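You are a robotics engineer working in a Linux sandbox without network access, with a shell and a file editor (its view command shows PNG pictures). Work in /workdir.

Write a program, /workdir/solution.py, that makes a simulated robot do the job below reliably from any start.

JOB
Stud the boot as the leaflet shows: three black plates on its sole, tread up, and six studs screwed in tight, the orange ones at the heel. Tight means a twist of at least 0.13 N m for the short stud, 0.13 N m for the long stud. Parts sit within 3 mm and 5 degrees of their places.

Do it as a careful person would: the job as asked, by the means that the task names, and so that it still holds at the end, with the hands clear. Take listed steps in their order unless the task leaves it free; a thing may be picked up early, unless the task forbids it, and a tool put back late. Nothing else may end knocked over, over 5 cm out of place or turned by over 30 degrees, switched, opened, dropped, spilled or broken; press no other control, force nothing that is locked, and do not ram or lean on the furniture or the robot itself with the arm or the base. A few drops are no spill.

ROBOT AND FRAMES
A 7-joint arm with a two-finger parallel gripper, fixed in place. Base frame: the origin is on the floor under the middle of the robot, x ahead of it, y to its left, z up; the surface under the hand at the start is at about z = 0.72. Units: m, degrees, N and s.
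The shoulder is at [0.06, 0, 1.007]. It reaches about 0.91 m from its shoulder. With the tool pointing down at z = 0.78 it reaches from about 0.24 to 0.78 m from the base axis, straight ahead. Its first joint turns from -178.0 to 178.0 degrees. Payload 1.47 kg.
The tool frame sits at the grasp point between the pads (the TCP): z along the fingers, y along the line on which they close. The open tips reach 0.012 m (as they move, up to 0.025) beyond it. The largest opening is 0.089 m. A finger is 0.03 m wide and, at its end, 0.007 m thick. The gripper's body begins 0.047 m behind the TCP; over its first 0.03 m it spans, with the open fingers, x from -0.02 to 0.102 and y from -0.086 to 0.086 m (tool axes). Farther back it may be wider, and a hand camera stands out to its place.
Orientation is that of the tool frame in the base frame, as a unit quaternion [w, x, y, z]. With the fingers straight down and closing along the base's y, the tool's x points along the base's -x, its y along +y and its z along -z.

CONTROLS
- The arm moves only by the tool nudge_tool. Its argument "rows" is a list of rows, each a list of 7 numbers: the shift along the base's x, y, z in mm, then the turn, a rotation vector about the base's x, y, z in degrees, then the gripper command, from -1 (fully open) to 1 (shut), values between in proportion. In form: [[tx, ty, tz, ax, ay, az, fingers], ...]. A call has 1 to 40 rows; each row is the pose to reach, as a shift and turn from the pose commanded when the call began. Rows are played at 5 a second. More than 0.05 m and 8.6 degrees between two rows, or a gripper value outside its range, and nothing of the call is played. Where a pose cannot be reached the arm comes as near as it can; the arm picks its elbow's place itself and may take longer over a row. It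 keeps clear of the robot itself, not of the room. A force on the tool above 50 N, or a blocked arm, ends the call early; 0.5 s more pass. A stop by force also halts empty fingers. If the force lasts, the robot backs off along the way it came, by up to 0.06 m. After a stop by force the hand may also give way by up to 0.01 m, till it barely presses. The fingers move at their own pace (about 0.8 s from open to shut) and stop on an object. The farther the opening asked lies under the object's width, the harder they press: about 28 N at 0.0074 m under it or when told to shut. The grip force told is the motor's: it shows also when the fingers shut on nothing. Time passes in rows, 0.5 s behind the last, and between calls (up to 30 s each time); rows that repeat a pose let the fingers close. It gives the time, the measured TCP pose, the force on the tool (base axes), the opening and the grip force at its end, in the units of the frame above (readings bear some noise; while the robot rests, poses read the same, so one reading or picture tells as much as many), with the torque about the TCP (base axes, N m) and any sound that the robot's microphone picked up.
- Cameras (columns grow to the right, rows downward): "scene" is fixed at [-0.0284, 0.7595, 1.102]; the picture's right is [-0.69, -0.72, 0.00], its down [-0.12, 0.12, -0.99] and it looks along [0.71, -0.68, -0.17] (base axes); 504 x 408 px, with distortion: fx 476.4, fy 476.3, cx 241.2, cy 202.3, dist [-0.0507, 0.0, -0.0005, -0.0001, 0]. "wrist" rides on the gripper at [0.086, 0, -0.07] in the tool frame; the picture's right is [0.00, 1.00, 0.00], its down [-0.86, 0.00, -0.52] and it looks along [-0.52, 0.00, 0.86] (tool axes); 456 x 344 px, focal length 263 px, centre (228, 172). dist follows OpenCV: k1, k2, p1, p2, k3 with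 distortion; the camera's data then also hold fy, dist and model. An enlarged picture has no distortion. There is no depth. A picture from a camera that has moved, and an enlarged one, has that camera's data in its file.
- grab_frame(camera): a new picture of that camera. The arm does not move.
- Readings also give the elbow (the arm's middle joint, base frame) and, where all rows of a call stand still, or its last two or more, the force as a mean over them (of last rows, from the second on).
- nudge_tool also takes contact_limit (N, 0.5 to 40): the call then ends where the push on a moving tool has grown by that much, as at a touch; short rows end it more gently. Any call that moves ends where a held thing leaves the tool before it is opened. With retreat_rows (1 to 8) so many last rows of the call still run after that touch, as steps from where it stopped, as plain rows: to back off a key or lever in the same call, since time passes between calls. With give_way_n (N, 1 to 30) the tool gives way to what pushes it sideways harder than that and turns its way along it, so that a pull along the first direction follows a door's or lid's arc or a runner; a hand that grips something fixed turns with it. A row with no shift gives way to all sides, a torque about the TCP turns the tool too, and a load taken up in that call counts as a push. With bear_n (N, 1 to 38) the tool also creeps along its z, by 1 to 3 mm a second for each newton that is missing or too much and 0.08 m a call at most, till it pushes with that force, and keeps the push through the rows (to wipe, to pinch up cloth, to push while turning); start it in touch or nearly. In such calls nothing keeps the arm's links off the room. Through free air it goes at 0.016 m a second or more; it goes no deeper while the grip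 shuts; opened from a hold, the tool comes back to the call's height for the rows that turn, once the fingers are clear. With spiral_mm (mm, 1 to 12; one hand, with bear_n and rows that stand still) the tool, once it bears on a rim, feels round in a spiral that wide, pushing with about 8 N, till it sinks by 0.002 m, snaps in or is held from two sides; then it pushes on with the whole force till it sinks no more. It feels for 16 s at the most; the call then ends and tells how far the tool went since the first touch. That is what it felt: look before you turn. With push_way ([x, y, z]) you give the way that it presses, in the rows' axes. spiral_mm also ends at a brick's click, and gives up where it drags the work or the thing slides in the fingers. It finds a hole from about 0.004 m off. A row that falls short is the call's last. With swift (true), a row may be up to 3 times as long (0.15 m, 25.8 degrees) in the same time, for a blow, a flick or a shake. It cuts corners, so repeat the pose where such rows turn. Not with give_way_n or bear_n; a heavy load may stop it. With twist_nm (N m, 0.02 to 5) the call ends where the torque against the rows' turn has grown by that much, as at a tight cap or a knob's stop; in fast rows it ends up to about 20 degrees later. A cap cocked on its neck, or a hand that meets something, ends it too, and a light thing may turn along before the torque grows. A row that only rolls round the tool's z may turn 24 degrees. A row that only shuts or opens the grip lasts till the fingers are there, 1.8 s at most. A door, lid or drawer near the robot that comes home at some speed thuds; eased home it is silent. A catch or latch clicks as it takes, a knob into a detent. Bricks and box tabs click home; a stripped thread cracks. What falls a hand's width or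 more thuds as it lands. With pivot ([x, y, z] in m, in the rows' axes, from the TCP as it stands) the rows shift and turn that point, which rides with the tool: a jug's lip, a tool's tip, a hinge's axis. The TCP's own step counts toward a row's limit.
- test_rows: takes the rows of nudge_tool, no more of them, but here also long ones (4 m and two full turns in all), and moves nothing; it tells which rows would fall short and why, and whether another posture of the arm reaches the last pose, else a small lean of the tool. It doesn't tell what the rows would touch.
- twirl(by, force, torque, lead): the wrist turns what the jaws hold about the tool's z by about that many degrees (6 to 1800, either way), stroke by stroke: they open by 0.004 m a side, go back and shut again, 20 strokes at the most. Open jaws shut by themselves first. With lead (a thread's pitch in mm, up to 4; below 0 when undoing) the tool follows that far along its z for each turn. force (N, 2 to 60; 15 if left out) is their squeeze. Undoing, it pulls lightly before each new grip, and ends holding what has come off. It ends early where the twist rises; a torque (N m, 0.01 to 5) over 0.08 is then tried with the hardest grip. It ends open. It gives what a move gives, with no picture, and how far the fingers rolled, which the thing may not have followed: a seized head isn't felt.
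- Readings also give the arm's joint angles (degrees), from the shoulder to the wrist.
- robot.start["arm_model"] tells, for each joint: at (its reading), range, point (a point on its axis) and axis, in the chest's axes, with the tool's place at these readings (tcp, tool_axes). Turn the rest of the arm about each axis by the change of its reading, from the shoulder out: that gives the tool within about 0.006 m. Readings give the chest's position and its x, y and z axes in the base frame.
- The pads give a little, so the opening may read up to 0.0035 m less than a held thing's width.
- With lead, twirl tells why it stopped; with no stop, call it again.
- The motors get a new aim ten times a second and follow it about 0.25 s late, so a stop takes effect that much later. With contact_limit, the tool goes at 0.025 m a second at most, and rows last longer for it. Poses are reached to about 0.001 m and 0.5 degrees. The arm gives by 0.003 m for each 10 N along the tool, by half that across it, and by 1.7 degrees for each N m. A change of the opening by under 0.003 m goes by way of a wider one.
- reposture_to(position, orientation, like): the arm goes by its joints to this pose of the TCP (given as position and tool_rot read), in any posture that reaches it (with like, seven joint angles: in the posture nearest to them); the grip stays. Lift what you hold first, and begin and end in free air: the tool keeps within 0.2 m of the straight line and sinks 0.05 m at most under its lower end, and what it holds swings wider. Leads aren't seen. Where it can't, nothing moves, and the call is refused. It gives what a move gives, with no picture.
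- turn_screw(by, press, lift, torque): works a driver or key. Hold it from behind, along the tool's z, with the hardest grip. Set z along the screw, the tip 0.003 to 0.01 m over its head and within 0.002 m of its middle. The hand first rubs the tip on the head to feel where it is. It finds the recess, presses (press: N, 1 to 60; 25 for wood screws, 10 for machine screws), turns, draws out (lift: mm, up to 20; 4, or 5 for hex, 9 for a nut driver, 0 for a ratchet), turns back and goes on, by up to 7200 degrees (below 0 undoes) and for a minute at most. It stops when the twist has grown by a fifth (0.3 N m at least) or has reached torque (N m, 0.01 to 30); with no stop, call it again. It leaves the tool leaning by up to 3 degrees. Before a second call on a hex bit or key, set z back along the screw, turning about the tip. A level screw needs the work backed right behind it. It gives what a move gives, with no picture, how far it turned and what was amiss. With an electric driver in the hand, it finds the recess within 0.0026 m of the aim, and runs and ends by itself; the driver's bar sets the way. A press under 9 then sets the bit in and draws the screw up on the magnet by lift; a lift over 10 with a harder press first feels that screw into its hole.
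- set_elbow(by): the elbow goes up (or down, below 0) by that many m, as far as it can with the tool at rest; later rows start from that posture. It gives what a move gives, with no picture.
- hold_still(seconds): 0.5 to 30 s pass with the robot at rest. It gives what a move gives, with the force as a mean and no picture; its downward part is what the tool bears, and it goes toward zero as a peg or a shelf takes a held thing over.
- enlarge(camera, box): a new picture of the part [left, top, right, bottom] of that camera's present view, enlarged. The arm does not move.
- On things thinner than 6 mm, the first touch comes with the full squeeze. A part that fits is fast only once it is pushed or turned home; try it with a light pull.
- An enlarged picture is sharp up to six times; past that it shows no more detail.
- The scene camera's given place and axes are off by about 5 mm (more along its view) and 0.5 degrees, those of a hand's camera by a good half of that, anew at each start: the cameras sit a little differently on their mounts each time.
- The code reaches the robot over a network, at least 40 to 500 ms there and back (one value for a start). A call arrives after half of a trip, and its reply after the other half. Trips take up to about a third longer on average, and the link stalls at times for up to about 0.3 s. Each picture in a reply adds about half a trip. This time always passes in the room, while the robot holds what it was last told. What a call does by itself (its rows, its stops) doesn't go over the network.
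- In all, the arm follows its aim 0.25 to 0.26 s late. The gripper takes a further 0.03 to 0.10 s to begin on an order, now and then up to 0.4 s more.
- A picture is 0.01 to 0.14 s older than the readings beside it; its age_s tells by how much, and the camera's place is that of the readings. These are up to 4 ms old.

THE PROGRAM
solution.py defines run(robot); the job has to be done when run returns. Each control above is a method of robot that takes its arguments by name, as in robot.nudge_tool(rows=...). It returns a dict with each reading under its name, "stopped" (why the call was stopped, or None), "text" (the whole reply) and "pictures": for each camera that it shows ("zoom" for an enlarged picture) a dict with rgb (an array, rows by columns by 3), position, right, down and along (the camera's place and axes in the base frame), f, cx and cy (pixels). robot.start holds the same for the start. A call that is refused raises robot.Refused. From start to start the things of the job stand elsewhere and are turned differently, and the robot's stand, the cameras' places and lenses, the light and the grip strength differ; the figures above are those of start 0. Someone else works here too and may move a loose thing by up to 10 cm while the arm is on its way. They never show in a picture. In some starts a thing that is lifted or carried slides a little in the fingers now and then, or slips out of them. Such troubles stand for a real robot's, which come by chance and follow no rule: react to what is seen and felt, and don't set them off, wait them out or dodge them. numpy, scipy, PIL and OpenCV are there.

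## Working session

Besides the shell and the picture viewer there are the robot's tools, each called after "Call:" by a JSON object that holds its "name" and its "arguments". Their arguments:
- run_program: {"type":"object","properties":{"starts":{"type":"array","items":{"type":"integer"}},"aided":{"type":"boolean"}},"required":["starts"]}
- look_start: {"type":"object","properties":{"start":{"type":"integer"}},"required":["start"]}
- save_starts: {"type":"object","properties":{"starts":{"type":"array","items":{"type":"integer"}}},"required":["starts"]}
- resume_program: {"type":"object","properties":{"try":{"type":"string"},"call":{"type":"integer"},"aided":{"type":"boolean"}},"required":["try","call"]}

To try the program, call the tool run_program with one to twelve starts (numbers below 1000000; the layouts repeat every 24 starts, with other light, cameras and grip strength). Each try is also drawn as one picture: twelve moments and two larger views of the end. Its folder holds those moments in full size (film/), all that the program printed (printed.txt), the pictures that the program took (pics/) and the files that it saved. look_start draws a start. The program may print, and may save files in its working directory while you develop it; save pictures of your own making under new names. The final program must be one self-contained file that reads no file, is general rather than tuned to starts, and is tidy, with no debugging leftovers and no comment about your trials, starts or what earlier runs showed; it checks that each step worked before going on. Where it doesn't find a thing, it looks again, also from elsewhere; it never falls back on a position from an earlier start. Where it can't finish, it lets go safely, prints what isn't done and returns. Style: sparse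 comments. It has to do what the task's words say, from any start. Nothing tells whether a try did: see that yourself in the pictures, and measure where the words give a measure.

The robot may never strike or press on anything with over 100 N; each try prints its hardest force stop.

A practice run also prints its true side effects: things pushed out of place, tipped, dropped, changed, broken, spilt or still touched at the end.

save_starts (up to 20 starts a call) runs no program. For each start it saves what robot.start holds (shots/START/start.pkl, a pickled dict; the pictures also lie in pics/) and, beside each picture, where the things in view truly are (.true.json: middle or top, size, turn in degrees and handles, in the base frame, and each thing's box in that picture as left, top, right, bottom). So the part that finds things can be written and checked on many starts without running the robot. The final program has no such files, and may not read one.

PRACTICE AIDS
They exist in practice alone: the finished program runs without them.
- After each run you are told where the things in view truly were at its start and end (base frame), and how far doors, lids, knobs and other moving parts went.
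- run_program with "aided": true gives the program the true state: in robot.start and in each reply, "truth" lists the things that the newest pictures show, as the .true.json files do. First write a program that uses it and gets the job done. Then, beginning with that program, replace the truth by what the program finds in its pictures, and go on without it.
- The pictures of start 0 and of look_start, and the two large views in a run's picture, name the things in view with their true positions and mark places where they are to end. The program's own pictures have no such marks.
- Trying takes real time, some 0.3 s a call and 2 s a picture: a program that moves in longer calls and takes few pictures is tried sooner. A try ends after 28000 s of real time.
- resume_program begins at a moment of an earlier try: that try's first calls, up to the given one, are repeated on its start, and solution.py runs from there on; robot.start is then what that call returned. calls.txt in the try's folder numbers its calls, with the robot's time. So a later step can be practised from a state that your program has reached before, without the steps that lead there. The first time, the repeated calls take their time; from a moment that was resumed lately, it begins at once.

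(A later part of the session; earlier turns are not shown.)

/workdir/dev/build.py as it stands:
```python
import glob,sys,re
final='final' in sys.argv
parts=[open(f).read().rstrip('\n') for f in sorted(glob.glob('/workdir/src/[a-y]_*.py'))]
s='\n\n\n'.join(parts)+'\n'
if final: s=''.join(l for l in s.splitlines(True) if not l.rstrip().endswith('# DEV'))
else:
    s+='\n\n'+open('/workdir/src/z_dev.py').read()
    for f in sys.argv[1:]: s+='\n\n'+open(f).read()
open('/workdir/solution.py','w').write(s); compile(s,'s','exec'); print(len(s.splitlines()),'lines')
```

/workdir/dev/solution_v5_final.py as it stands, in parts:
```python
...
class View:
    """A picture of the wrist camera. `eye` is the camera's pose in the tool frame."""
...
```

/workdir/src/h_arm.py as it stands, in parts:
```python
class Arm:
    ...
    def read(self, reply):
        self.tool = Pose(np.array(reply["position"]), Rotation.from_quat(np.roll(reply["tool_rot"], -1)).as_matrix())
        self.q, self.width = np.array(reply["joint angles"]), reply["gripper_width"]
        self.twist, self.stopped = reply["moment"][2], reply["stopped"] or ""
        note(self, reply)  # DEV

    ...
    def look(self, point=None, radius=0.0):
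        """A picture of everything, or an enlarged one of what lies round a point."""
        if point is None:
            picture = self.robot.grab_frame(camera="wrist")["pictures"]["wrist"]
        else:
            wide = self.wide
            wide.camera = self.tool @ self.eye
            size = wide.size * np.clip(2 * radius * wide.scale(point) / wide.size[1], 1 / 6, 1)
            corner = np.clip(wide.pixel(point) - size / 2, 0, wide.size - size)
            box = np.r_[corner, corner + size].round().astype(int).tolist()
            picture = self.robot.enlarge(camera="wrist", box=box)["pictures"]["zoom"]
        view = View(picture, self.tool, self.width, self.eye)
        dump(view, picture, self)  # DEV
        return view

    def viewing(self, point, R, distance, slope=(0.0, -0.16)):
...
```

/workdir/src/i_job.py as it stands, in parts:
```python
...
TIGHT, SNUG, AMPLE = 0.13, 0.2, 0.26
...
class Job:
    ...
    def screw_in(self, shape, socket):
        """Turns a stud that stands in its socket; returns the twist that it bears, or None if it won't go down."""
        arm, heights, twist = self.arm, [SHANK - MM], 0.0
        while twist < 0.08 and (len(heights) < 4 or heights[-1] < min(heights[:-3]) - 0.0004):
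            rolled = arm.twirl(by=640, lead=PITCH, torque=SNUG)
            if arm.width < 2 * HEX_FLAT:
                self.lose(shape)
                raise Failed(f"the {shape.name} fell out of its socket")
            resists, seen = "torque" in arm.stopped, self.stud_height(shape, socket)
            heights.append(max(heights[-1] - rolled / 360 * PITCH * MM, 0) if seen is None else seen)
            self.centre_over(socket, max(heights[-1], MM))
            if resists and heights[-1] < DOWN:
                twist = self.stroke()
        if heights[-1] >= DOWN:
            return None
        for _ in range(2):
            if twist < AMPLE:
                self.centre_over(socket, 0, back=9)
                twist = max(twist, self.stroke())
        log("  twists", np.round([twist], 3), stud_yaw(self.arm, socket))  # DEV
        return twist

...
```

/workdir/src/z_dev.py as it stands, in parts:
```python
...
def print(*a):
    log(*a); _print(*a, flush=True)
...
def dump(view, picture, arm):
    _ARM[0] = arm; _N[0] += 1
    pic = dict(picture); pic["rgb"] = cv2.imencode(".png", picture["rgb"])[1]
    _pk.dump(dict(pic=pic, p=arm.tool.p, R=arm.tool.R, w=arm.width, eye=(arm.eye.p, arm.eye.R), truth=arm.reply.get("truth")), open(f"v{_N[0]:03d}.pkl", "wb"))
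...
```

```bash
cd /workdir; python3 - <<'E'
for s in (90,93,94):
    L=[l.split() for l in open(f'runs/024_start{s}/calls.txt')]
    m={'reposture_to':'R','nudge_tool':'n','enlarge':'E','grab_frame':'G','twirl':'T'}
    out='';
    for i,l in enumerate(L):
        c=m.get(l[3],'?')
        if c=='G' or (c=='T' and 'T' not in out[-12:]): out+=f'\n[{l[0]} {l[1]}]'
        out+=c
    print(s,out)
E
grep -n "DEV" src/*.py | head -50
```

```text
90 Rn
[3 5.4]GRnERnERnERnERnERnERnERnERnERRnEnRRn
[39 56.9]GEEEnRnEnnnnnnERRnEnnnnnnnEnRRnEnnnnnnERRnEnnnnnnnnnEnRRnEnnnnnnERRnEnnnnnnnnEnRn
[120 183.1]GEEEEEEnRRnEnnnnnnERRnEnnnnnnnnnnEnRnEnnnnnnERRnEEEnnnnnn
[177 332.2]TEnnnnTEnTEnnnnnnnnnnnnnnnnnnnRRnEnnnnnnnnnnERRnEnnnnnEnRRnEnnnnnnnERRnEnnnnnnnnnEnRRnEnnnnnnERRnEEnnn
[279 629.9]TEnnnnTEnnnnTEnnnnnnnnnnnnnnnnnnnnnRRnEnnnnnnnnnERRnEEEnnnnnn
[340 840.7]TEnTEnnnnTEnnnnnnnnnnnnnnnnRRnEnnnnnnnnRnEnnnnnnERRnEEnnnnnn
[400 1062.2]TEnTEnnnnTEnTEnnnnnnnnnnnnnnnnnRRRnEnnnnnnnERRRRnEnnnnnEnRnEnnnnnnnnnERRRnEnnnnnnEnRRnEnnnnnnERRnEEEnnnnnn
[506 1357.8]TEnnnnTEnnTEnnnnnnnnnnnnnnnnnnnnRn
[540 1484.2]GEnRnEnnnnnnnnnERRnEnnnnnnnnnEnRRnEnnnnnnERRnEEnnn
[590 1601.8]TEnTEnnnnTEnnnnnnnnnnnnnnRn
93 Rn
[3 6.2]GRnERnERnERnERnERnERnERnERnERRnEnRRn
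[39 63.9]GEEEnRnEnnnnnnnnERRnEnnnnnnnnnEnRRnEnnnnnnnERRnEnnnnnnnEnRRnEnnnnnnnnnERRnEnnnnnnnEnRn
[125 233.1]GEEEEEEnRnEnnnnnnnnERRnEEEnnnnnn
[157 335.0]TEnnTEnnTEnnnnnnnnnnnnnnnnnnnnnnnnnnnnnnnRRnEnnnnnnERRnEEnnnnnn
[220 562.9]TEnnTEnnnTEnnnnnnnnnnnnnnnRRnEnnnnnnERRnEEEnnnn
[267 775.3]TEnnnnTEnnTEnnnnnnnnnnnnnnnnnnnnnnnnnnnRRnEnnnnnnnERRnEEnnnnnn
[329 1006.5]TEnnTEnTEnnnnnnnnnnnnnnnnnnnnnnnnnnnnnnnnnnnnRRnEnnnnnnnnnnnRnEnnnnnnERRnEnnnnnnnnEnRRRnEnRnEnnnnnnERRnEEEnnn
[438 1323.9]TEnnTEnTEnnnnnnnnnnnnnnnnnnnnnnnnnnnnnnnnnnnnnnnnnRn
[490 1488.6]GEnRnEnRnEnnnnnnERnEnnnnnEnRRnEnnnnnnnnnERRnEnnnnnnEnRRRnEnnnnnnnnnERRnEEnnnnnn
[569 1685.2]TEnTEnTEnnnnnnnnnnnnnnnnnnnnnnnnnnnnnnnnnnnnnnnnRn
94 Rn
[3 6.2]GRnERnERnERnERnERnERnERnERnERRnEnRRn
[39 61.0]GEEEnRnEnnnnnnnnnERRnEnnnnnnEnRRnEnnnnnnERRnEnnnnnnnnnEnRRnEnnnnnnERRnEnnnnnnnEnRn
[121 198.9]GEEEEEEnRnEnnnnnnERRnEnnnnnnnnnEnRnEnnnnnnnnnnERRnEEEnnnn
[178 353.4]TEnnTEnTEnnnnnnnnnnnnnnnnnnnRRnEnnnnnnnnnRn
[221 507.9]GEEEEEnRnEnnnnnnnnnERRRnEnnnnnnnnnEnRRnEnnnnnnnnnERnEnnnnnnnnnEnRnEnnnnnnERRnEEnnnn
[304 707.1]TEnTEnnnnTEnnnnTEnnnnnnnnnnnnnnnnnnnnRRnEnnnnnnnnnERRnEEEnnnnn
[366 946.8]TEnnnnTEnnnnTEnnnnnnnnnnnnnnnnnRRnEnnnnnnERRnEEnnnnnn
[419 1160.2]TEnnTEnnTEnnnnnnnnnnnnnnnnRRnEnnnnnnnnnERRnEnnnnnnnnnnEnRnEnnnnnnnnERRnEEEnnn
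[496 1437.7]TEnTEnnnnTEnnnnnnnnnnnnnnnnnnnnnnnnnnnnnnnRRRnEnnnnnnERRnEnnnnnnnnEnRnEnnnnnnnnnERRnEEnnnnnn
[588 1716.3]TEnTEnTEnnnnnnnnnnnnnnnnnnnnnnnnRn
src/b_view.py:152:    log("calibration", fit.x[:10].round(2), np.median(np.abs(fit.fun[6:])).round(2), np.abs(fit.x[10:]).max().round(2))  # DEV
src/h_arm.py:16:        note(self, reply)  # DEV
src/h_arm.py:44:        log("   settle", ((self.tool.p - goal.p) / MM).round(1), round(self.tool.gap(goal)[1], 2))  # DEV
src/h_arm.py:63:            log("   REFUSED", self.q.round(), like.round())  # DEV
src/h_arm.py:67:        if np.abs(self.q - like).max() > 10: log("   posture off", like.round(), self.q)  # DEV
src/h_arm.py:74:        log("   twirl", options["by"], [self.reply.get(k) for k in ("fingers rolled", "strokes", "position", "moment", "gripper_width")])  # DEV
src/h_arm.py:90:        dump(view, picture, self)  # DEV
src/i_job.py:43:            log("   no way", arm.q.round(), posture.round(), bool(stops), bool(away))  # DEV
src/i_job.py:122:        log("boot", boot.p.round(4), bearing(boot.R[:, 0]).round(2), len(views))  # DEV
src/i_job.py:132:            log("block", ((pose.p - block.p) / MM).round(1), np.round(agreement(view, BLOCK, pose), 2))  # DEV
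src/i_job.py:146:        log("  inspect", rel(self, near), seen and (seen.shape.name, round(seen.tilt), rel(self, seen.middle), round(bearing(seen.pose.R[:, 0]))))  # DEV
src/i_job.py:228:            log(f" grasp {shape.name} t{part.tilt:.0f}", rel(self, part.middle), f"cost {grasp.cost:.1f} w{grasp.width / MM:.0f} play {grasp.play / MM} slant {slant(grasp.grip):.0f} lean {angle(grasp.way.goal.R[:, 2], -Z):.0f} z {(grasp.grip.p[2] - tip_reach(grasp.width)) / MM:.1f}", grasp.way.posture.round())  # DEV
src/i_job.py:252:        log(f" shove {shape.name} t{part.tilt:.0f}", rel(self, part.middle), rel(self, way.goal.p), rel(self, out.goal.p), round(angle(way.goal.R[:, 2], -Z)), way.posture.round())  # DEV
src/i_job.py:275:        log("   at grasp", ((arm.tool.p - grasp.way.goal.p) / MM).round(1), "width", arm.width)  # DEV
src/i_job.py:291:        log("  in hand", pose and (((tool.inv() @ pose).p - held.grip.p) / MM).round(1), pose and turn_of((tool.inv() @ pose).R @ held.grip.R.T).round(1), pose and np.round(agreement(view, held.shape, pose), 2), self.arm.width)  # DEV
src/i_job.py:309:                log(" carry", action.__name__, rel(self, way.goal.p), round(angle(way.goal.R[:, 2], -Z)), way.posture.round())  # DEV
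src/i_job.py:329:        log("   lowered", ((self.arm.tool.p - way.goal.p) / MM).round(1), "of", round(depth / MM, 1))  # DEV
src/i_job.py:333:            log("   felt", ((self.arm.tool.p - way.goal.p) / MM).round(1))  # DEV
src/i_job.py:360:        log("  seated?", plate.name, ((pose.p - seat.p) / MM).round(1), turn_of(pose.R @ seat.R.T).round(1), np.round(agreement(view, plate, pose), 2))  # DEV
src/i_job.py:398:        log("  stud", ((pose.p - socket) / MM).round(1), np.round(agreement(view, shape, pose), 2))  # DEV
src/i_job.py:413:        log("   stroke", np.round(twists, 2), arm.width, arm.reply["grip_force"], round(bearing(arm.tool.R[:, 0]), 1))  # DEV
src/i_job.py:436:        log("  twists", np.round([twist], 3), stud_yaw(self.arm, socket))  # DEV
src/i_job.py:449:        log("   ring", seen is not None and ((seen - ring) / MM).round(2))  # DEV
src/i_job.py:463:            log("   touch", ((arm.tool.p - way.goal.p) / MM).round(1), stud_yaw(arm, socket))  # DEV
src/i_job.py:535:            trace()  # DEV
```

```bash
cd /workdir
cat > dev/diag.py <<'E'
def run(robot):
    print({k: robot.start.get(k) for k in ("time_s", "position", "tool_rot", "gripper_width", "grip_force", "ft_force", "stopped")})
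    r = robot.grab_frame(camera="wrist")
    robot.enlarge(camera="wrist", box=[168, 215, 288, 305])
    r = robot.hold_still(seconds=0.5)
    print({k: r.get(k) for k in ("time_s", "position", "tool_rot", "gripper_width", "grip_force", "ft_force", "stopped")})
    for t in r.get("truth", []):
        if "stud" in t["name"]: print(t)
E
cp dev/diag.py solution.py; sed -n 205,221p runs/024_start94/calls.txt; echo; sed -n 366,381p runs/024_start90/calls.txt; echo; sed -n 364,384p runs/024_start93/calls.txt
```

```text
205 478.1 s nudge_tool
206 480.8 s reposture_to
207 483.2 s reposture_to
208 485.3 s nudge_tool
209 485.6 s enlarge
210 489.8 s nudge_tool
211 491.6 s nudge_tool
212 492.9 s nudge_tool
213 494.4 s nudge_tool
214 496.2 s nudge_tool
215 498.1 s nudge_tool
216 499.6 s nudge_tool
217 501.5 s nudge_tool
218 503.5 s nudge_tool
219 506.4 s reposture_to
220 507.6 s nudge_tool
221 507.9 s grab_frame

366 963.8 s nudge_tool
367 965.2 s reposture_to
368 967.2 s reposture_to
369 969.0 s nudge_tool
370 969.1 s enlarge
371 974.9 s nudge_tool
372 976.5 s nudge_tool
373 977.8 s nudge_tool
374 979.5 s nudge_tool
375 981.1 s nudge_tool
376 982.2 s nudge_tool
377 983.9 s nudge_tool
378 988.2 s nudge_tool
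379 990.0 s reposture_to
380 991.1 s nudge_tool
381 991.2 s enlarge

364 1144.5 s nudge_tool
365 1145.8 s nudge_tool
366 1147.2 s nudge_tool
367 1148.5 s nudge_tool
368 1149.9 s nudge_tool
369 1151.3 s nudge_tool
370 1153.0 s nudge_tool
371 1154.5 s nudge_tool
372 1157.0 s nudge_tool
373 1161.3 s nudge_tool
374 1163.3 s reposture_to
375 1164.8 s reposture_to
376 1166.3 s nudge_tool
377 1166.7 s enlarge
378 1171.6 s nudge_tool
379 1173.6 s nudge_tool
380 1174.9 s nudge_tool
381 1176.2 s nudge_tool
382 1177.6 s nudge_tool
383 1179.2 s nudge_tool
384 1181.2 s nudge_tool
```

Call:
{"name": "resume_program", "arguments": {"try": "024_start94", "call": 214, "aided": true}}

```text
start 94: the program ran to its end; ended at 490 s after 3 calls; force stops 0; side effects: none; picture: runs/025_start94/film.png
truly, at the start (base frame, m): toe plate middle [0.53, 0.26, 0.746], turned -2.0 degrees; heel plate middle [0.61, 0.265, 0.746], turned 3.0 degrees; ball plate middle [0.69, 0.258, 0.746], turned 0.0 degrees; short stud middle [0.541, -0.15, 0.742], turned -83.0 degrees; short stud middle [0.617, -0.19, 0.748], turned -73.0 degrees; short stud middle [0.609, -0.29, 0.742], turned -70.0 degrees; short stud middle [0.689, -0.293, 0.742], turned 63.0 degrees; long stud middle [0.544, -0.297, 0.74], turned 88.0 degrees; long stud middle [0.766, -0.176, 0.734], turned -108.0 degrees; boot on its last middle [0.605, 0.02, 0.818], turned -90.0 degrees
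truly, at the end (base frame, m): toe plate middle [0.603, -0.048, 0.902], turned -90.0 degrees; heel plate middle [0.604, 0.123, 0.902], turned -90.0 degrees; ball plate middle [0.605, 0.002, 0.902], turned -90.0 degrees; short stud middle [0.541, -0.15, 0.742], turned -83.0 degrees; short stud middle [0.617, -0.19, 0.748], turned -73.0 degrees; short stud middle [0.609, -0.29, 0.742], turned -70.0 degrees; short stud middle [0.689, -0.293, 0.742], turned 63.0 degrees; long stud middle [0.481, -0.261, 0.74], turned 117.0 degrees; long stud middle [0.583, 0.122, 0.913], turned -106.0 degrees; yellow duster middle [0.535, -0.548, 0.74]; blue duster middle [0.721, -0.555, 0.74]; boot stud work board middle [0.605, 0.02, 0.731], turned -90.0 degrees; boot on its last middle [0.605, 0.02, 0.818], turned -90.0 degrees
{'time_s': 487.2, 'position': [0.5438, -0.3093, 0.7596], 'tool_rot': [0.081, -0.691, 0.714, 0.077], 'gripper_width': 0.0001, 'grip_force': 22.6, 'ft_force': [-0.3, 0.3, -0.3], 'stopped': None}
{'time_s': 489.6, 'position': [0.5438, -0.3093, 0.7596], 'tool_rot': [0.081, -0.691, 0.714, 0.077], 'gripper_width': 0.0001, 'grip_force': 22.5, 'ft_force': [0.0, -0.6, -0.1], 'stopped': None}
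{'name': 'short stud', 'centre': [0.541, -0.15, 0.742], 'size': [0.017, 0.02, 0.022], 'yaw': -83.0, 'tilt': 0, 'foot_top_z': [0.731, 0.753]}
{'name': 'short stud', 'centre': [0.617, -0.19, 0.748], 'size': [0.017, 0.02, 0.022], 'yaw': -73.0, 'tilt': 0, 'foot_top_z': [0.736, 0.759]}
{'name': 'short stud', 'centre': [0.609, -0.29, 0.742], 'size': [0.017, 0.02, 0.022], 'yaw': -70.0, 'tilt': 0, 'foot_top_z': [0.731, 0.753]}
{'name': 'short stud', 'centre': [0.689, -0.293, 0.742], 'size': [0.017, 0.02, 0.022], 'yaw': 63.0, 'tilt': 0, 'foot_top_z': [0.731, 0.753]}
{'name': 'long stud', 'centre': [0.481, -0.261, 0.74], 'size': [0.017, 0.02, 0.028], 'yaw': 117.0, 'tilt': 102, 'foot_top_z': [0.728, 0.751]}
{'name': 'long stud', 'centre': [0.583, 0.122, 0.913], 'size': [0.017, 0.02, 0.028], 'yaw': -106.0, 'tilt': 0, 'foot_top_z': [0.899, 0.927]}
{'name': 'boot stud work board', 'centre': [0.605, 0.02, 0.731], 'size': [0.68, 0.29, 0.023], 'yaw': -90.0, 'tilt': 0, 'foot_top_z': [0.72, 0.743]}
```

Call:
{"name": "resume_program", "arguments": {"try": "024_start94", "call": 209, "aided": true}}

```text
start 94: the program ran to its end; ended at 479 s after 3 calls; force stops 0; side effects: none; picture: runs/026_start94/film.png
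truly, at the start (base frame, m): toe plate middle [0.53, 0.26, 0.746], turned -2.0 degrees; heel plate middle [0.61, 0.265, 0.746], turned 3.0 degrees; ball plate middle [0.69, 0.258, 0.746], turned 0.0 degrees; short stud middle [0.541, -0.15, 0.742], turned -83.0 degrees; short stud middle [0.617, -0.19, 0.748], turned -73.0 degrees; short stud middle [0.609, -0.29, 0.742], turned -70.0 degrees; short stud middle [0.689, -0.293, 0.742], turned 63.0 degrees; long stud middle [0.544, -0.297, 0.74], turned 88.0 degrees; long stud middle [0.766, -0.176, 0.734], turned -108.0 degrees; boot on its last middle [0.605, 0.02, 0.818], turned -90.0 degrees
truly, at the end (base frame, m): toe plate middle [0.603, -0.048, 0.902], turned -90.0 degrees; heel plate middle [0.604, 0.123, 0.902], turned -90.0 degrees; ball plate middle [0.605, 0.002, 0.902], turned -90.0 degrees; short stud middle [0.541, -0.15, 0.742], turned -83.0 degrees; short stud middle [0.617, -0.19, 0.748], turned -73.0 degrees; short stud middle [0.609, -0.29, 0.742], turned -70.0 degrees; short stud middle [0.689, -0.293, 0.742], turned 63.0 degrees; long stud middle [0.544, -0.297, 0.74], turned 88.0 degrees; long stud middle [0.583, 0.122, 0.913], turned -106.0 degrees; yellow duster middle [0.535, -0.548, 0.74]; blue duster middle [0.721, -0.555, 0.74]; boot stud work board middle [0.605, 0.02, 0.731], turned -90.0 degrees; boot on its last middle [0.605, 0.02, 0.818], turned -90.0 degrees
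{'time_s': 476.7, 'position': [0.5435, -0.3077, 0.8093], 'tool_rot': [0.081, -0.695, 0.711, 0.078], 'gripper_width': 0.0292, 'grip_force': 0.1, 'ft_force': [0.9, -0.4, -0.1], 'stopped': None}
{'time_s': 479.3, 'position': [0.5435, -0.3077, 0.8093], 'tool_rot': [0.081, -0.695, 0.711, 0.078], 'gripper_width': 0.0292, 'grip_force': 0.1, 'ft_force': [-0.5, 0.5, -0.3], 'stopped': None}
{'name': 'short stud', 'centre': [0.541, -0.15, 0.742], 'size': [0.017, 0.02, 0.022], 'yaw': -83.0, 'tilt': 0, 'foot_top_z': [0.731, 0.753]}
{'name': 'short stud', 'centre': [0.617, -0.19, 0.748], 'size': [0.017, 0.02, 0.022], 'yaw': -73.0, 'tilt': 0, 'foot_top_z': [0.736, 0.759]}
{'name': 'short stud', 'centre': [0.609, -0.29, 0.742], 'size': [0.017, 0.02, 0.022], 'yaw': -70.0, 'tilt': 0, 'foot_top_z': [0.731, 0.753]}
{'name': 'short stud', 'centre': [0.689, -0.293, 0.742], 'size': [0.017, 0.02, 0.022], 'yaw': 63.0, 'tilt': 0, 'foot_top_z': [0.731, 0.753]}
{'name': 'long stud', 'centre': [0.544, -0.297, 0.74], 'size': [0.017, 0.02, 0.028], 'yaw': 88.0, 'tilt': 103, 'foot_top_z': [0.728, 0.751]}
{'name': 'long stud', 'centre': [0.583, 0.122, 0.913], 'size': [0.017, 0.02, 0.028], 'yaw': -106.0, 'tilt': 0, 'foot_top_z': [0.899, 0.927]}
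{'name': 'boot stud work board', 'centre': [0.605, 0.02, 0.731], 'size': [0.68, 0.29, 0.023], 'yaw': -90.0, 'tilt': 0, 'foot_top_z': [0.72, 0.743]}
```

Call:
{"name": "resume_program", "arguments": {"try": "024_start90", "call": 374, "aided": true}}

```text
start 90: the program ran to its end; ended at 978 s after 3 calls; force stops 0; side effects: boot stud3 is still touched; picture: runs/027_start90/film.png
truly, at the start (base frame, m): toe plate middle [0.53, 0.46, 0.746], turned -2.0 degrees; heel plate middle [0.61, 0.465, 0.746], turned 3.0 degrees; ball plate middle [0.69, 0.458, 0.746], turned 0.0 degrees; short stud middle [0.506, 0.002, 0.742], turned 72.0 degrees; short stud middle [0.616, 0.047, 0.739], turned 99.0 degrees; short stud middle [0.604, -0.146, 0.731], turned -78.0 degrees; short stud middle [0.731, -0.104, 0.742], turned -74.0 degrees; long stud middle [0.551, -0.161, 0.734], turned 168.0 degrees; long stud middle [0.682, 0.039, 0.745], turned 156.0 degrees; boot on its last middle [0.605, 0.22, 0.818], turned -90.0 degrees
truly, at the end (base frame, m): short stud middle [0.506, 0.002, 0.742], turned 72.0 degrees; short stud middle [0.616, 0.047, 0.739], turned 98.0 degrees; short stud middle [0.604, -0.146, 0.731], turned -77.0 degrees; yellow duster middle [0.535, -0.348, 0.74]; blue duster middle [0.721, -0.355, 0.74]; boot stud work board middle [0.605, 0.22, 0.731], turned -90.0 degrees; boot on its last middle [0.605, 0.22, 0.818], turned -90.0 degrees
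{'time_s': 975.8, 'position': [0.6038, -0.1456, 0.7522], 'tool_rot': [-0.002, 0.993, 0.116, 0.001], 'gripper_width': 0.017, 'grip_force': 24.0, 'ft_force': [0.6, 0.1, -0.3], 'stopped': None}
{'time_s': 977.5, 'position': [0.6038, -0.1456, 0.7522], 'tool_rot': [-0.002, 0.993, 0.116, 0.001], 'gripper_width': 0.017, 'grip_force': 23.9, 'ft_force': [-0.2, 0.1, 0.3], 'stopped': None}
{'name': 'short stud', 'centre': [0.506, 0.002, 0.742], 'size': [0.017, 0.02, 0.022], 'yaw': 72.0, 'tilt': 0, 'foot_top_z': [0.731, 0.753]}
{'name': 'short stud', 'centre': [0.616, 0.047, 0.739], 'size': [0.017, 0.02, 0.022], 'yaw': 98.0, 'tilt': 90, 'foot_top_z': [0.731, 0.748]}
{'name': 'short stud', 'centre': [0.604, -0.146, 0.731], 'size': [0.017, 0.02, 0.022], 'yaw': -77.0, 'tilt': 1, 'foot_top_z': [0.72, 0.743]}
{'name': 'short stud', 'centre': [0.581, 0.202, 0.911], 'size': [0.017, 0.02, 0.022], 'yaw': -94.0, 'tilt': 0, 'foot_top_z': [0.899, 0.922]}
{'name': 'long stud', 'centre': [0.626, 0.322, 0.913], 'size': [0.017, 0.02, 0.028], 'yaw': 26.0, 'tilt': 0, 'foot_top_z': [0.899, 0.927]}
{'name': 'long stud', 'centre': [0.583, 0.322, 0.913], 'size': [0.017, 0.02, 0.028], 'yaw': -147.0, 'tilt': 0, 'foot_top_z': [0.899, 0.927]}
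{'name': 'boot stud work board', 'centre': [0.605, 0.22, 0.731], 'size': [0.68, 0.29, 0.023], 'yaw': -90.0, 'tilt': 0, 'foot_top_z': [0.72, 0.743]}
```

Call:
{"name": "resume_program", "arguments": {"try": "024_start93", "call": 384, "aided": true}}

```text
start 93: the program ran to its end; ended at 1174 s after 3 calls; force stops 0; side effects: none; picture: runs/028_start93/film.png
truly, at the start (base frame, m): toe plate middle [0.53, 0.26, 0.746], turned -2.0 degrees; heel plate middle [0.61, 0.265, 0.746], turned 3.0 degrees; ball plate middle [0.69, 0.258, 0.746], turned 0.0 degrees; short stud middle [0.448, -0.219, 0.731], turned 43.0 degrees; short stud middle [0.617, -0.19, 0.748], turned -73.0 degrees; short stud middle [0.623, -0.281, 0.742], turned -20.0 degrees; short stud middle [0.649, -0.349, 0.731], turned 89.0 degrees; long stud middle [0.555, -0.309, 0.745], turned 4.0 degrees; long stud middle [0.679, -0.19, 0.75], turned -5.0 degrees; boot on its last middle [0.605, 0.02, 0.818], turned -90.0 degrees; boot stud work board middle [0.605, 0.02, 0.731], turned -90.0 degrees
truly, at the end (base frame, m): heel plate middle [0.605, 0.122, 0.902], turned -91.0 degrees; short stud middle [0.404, -0.168, 0.731], turned 8.0 degrees; short stud middle [0.623, -0.281, 0.742], turned -20.0 degrees; long stud middle [0.583, 0.122, 0.913], turned -95.0 degrees; long stud middle [0.626, 0.122, 0.913], turned 15.0 degrees; boot stud work board middle [0.605, 0.02, 0.731], turned -90.0 degrees; boot on its last middle [0.605, 0.02, 0.818], turned -90.0 degrees; yellow duster middle [0.535, -0.548, 0.74]; blue duster middle [0.721, -0.555, 0.74]
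{'time_s': 1170.9, 'position': [0.4355, -0.222, 0.7519], 'tool_rot': [0.002, 0.993, 0.117, -0.002], 'gripper_width': 0.0003, 'grip_force': 16.5, 'ft_force': [0.8, -0.2, -0.9], 'stopped': None}
{'time_s': 1173.6, 'position': [0.4355, -0.222, 0.7519], 'tool_rot': [0.002, 0.993, 0.117, -0.002], 'gripper_width': 0.0003, 'grip_force': 16.3, 'ft_force': [0.5, -0.2, 0.2], 'stopped': None}
{'name': 'short stud', 'centre': [0.404, -0.168, 0.731], 'size': [0.017, 0.02, 0.022], 'yaw': 8.0, 'tilt': 180, 'foot_top_z': [0.72, 0.742]}
{'name': 'short stud', 'centre': [0.581, 0.002, 0.911], 'size': [0.017, 0.02, 0.022], 'yaw': -53.0, 'tilt': 0, 'foot_top_z': [0.899, 0.922]}
{'name': 'short stud', 'centre': [0.623, -0.281, 0.742], 'size': [0.017, 0.02, 0.022], 'yaw': -20.0, 'tilt': 0, 'foot_top_z': [0.731, 0.753]}
{'name': 'short stud', 'centre': [0.629, 0.002, 0.911], 'size': [0.017, 0.02, 0.022], 'yaw': 65.0, 'tilt': 0, 'foot_top_z': [0.899, 0.922]}
{'name': 'long stud', 'centre': [0.583, 0.122, 0.913], 'size': [0.017, 0.02, 0.028], 'yaw': -95.0, 'tilt': 0, 'foot_top_z': [0.899, 0.927]}
{'name': 'long stud', 'centre': [0.626, 0.122, 0.913], 'size': [0.017, 0.02, 0.028], 'yaw': 15.0, 'tilt': 0, 'foot_top_z': [0.899, 0.927]}
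{'name': 'boot stud work board', 'centre': [0.605, 0.02, 0.731], 'size': [0.68, 0.29, 0.023], 'yaw': -90.0, 'tilt': 0, 'foot_top_z': [0.72, 0.743]}
```

```bash
cd /workdir; python3 - <<'E'
p='src/i_job.py'; s=open(p).read()
old="""        for _ in range(2):
            if twist < AMPLE:
"""
new="""        for wanted in (AMPLE, AMPLE, SNUG, SNUG):
            if twist < wanted:
"""
assert s.count(old)==1; open(p,'w').write(s.replace(old,new))
p='src/h_arm.py'; s=open(p).read()
old="""        view = View(picture, self.tool, self.width, self.eye)
        dump(view, picture, self)  # DEV
        return view
"""
new="""        dump(None, picture, self)  # DEV
        return View(picture, self.tool, self.width, self.eye)
"""
assert s.count(old)==1; open(p,'w').write(s.replace(old,new))
E
python3 dev/build.py final; diff solution.py dev/solution_v5_final.py; cp solution.py dev/solution_v6_final.py; cp -r src dev/src_v6
```

```text
1762 lines
1238c1238,1239
<         return View(picture, self.tool, self.width, self.eye)
---
>         view = View(picture, self.tool, self.width, self.eye)
>         return view
1662,1663c1663,1664
<         for wanted in (AMPLE, AMPLE, SNUG, SNUG):
<             if twist < wanted:
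---
>         for _ in range(2):
>             if twist < AMPLE:
```

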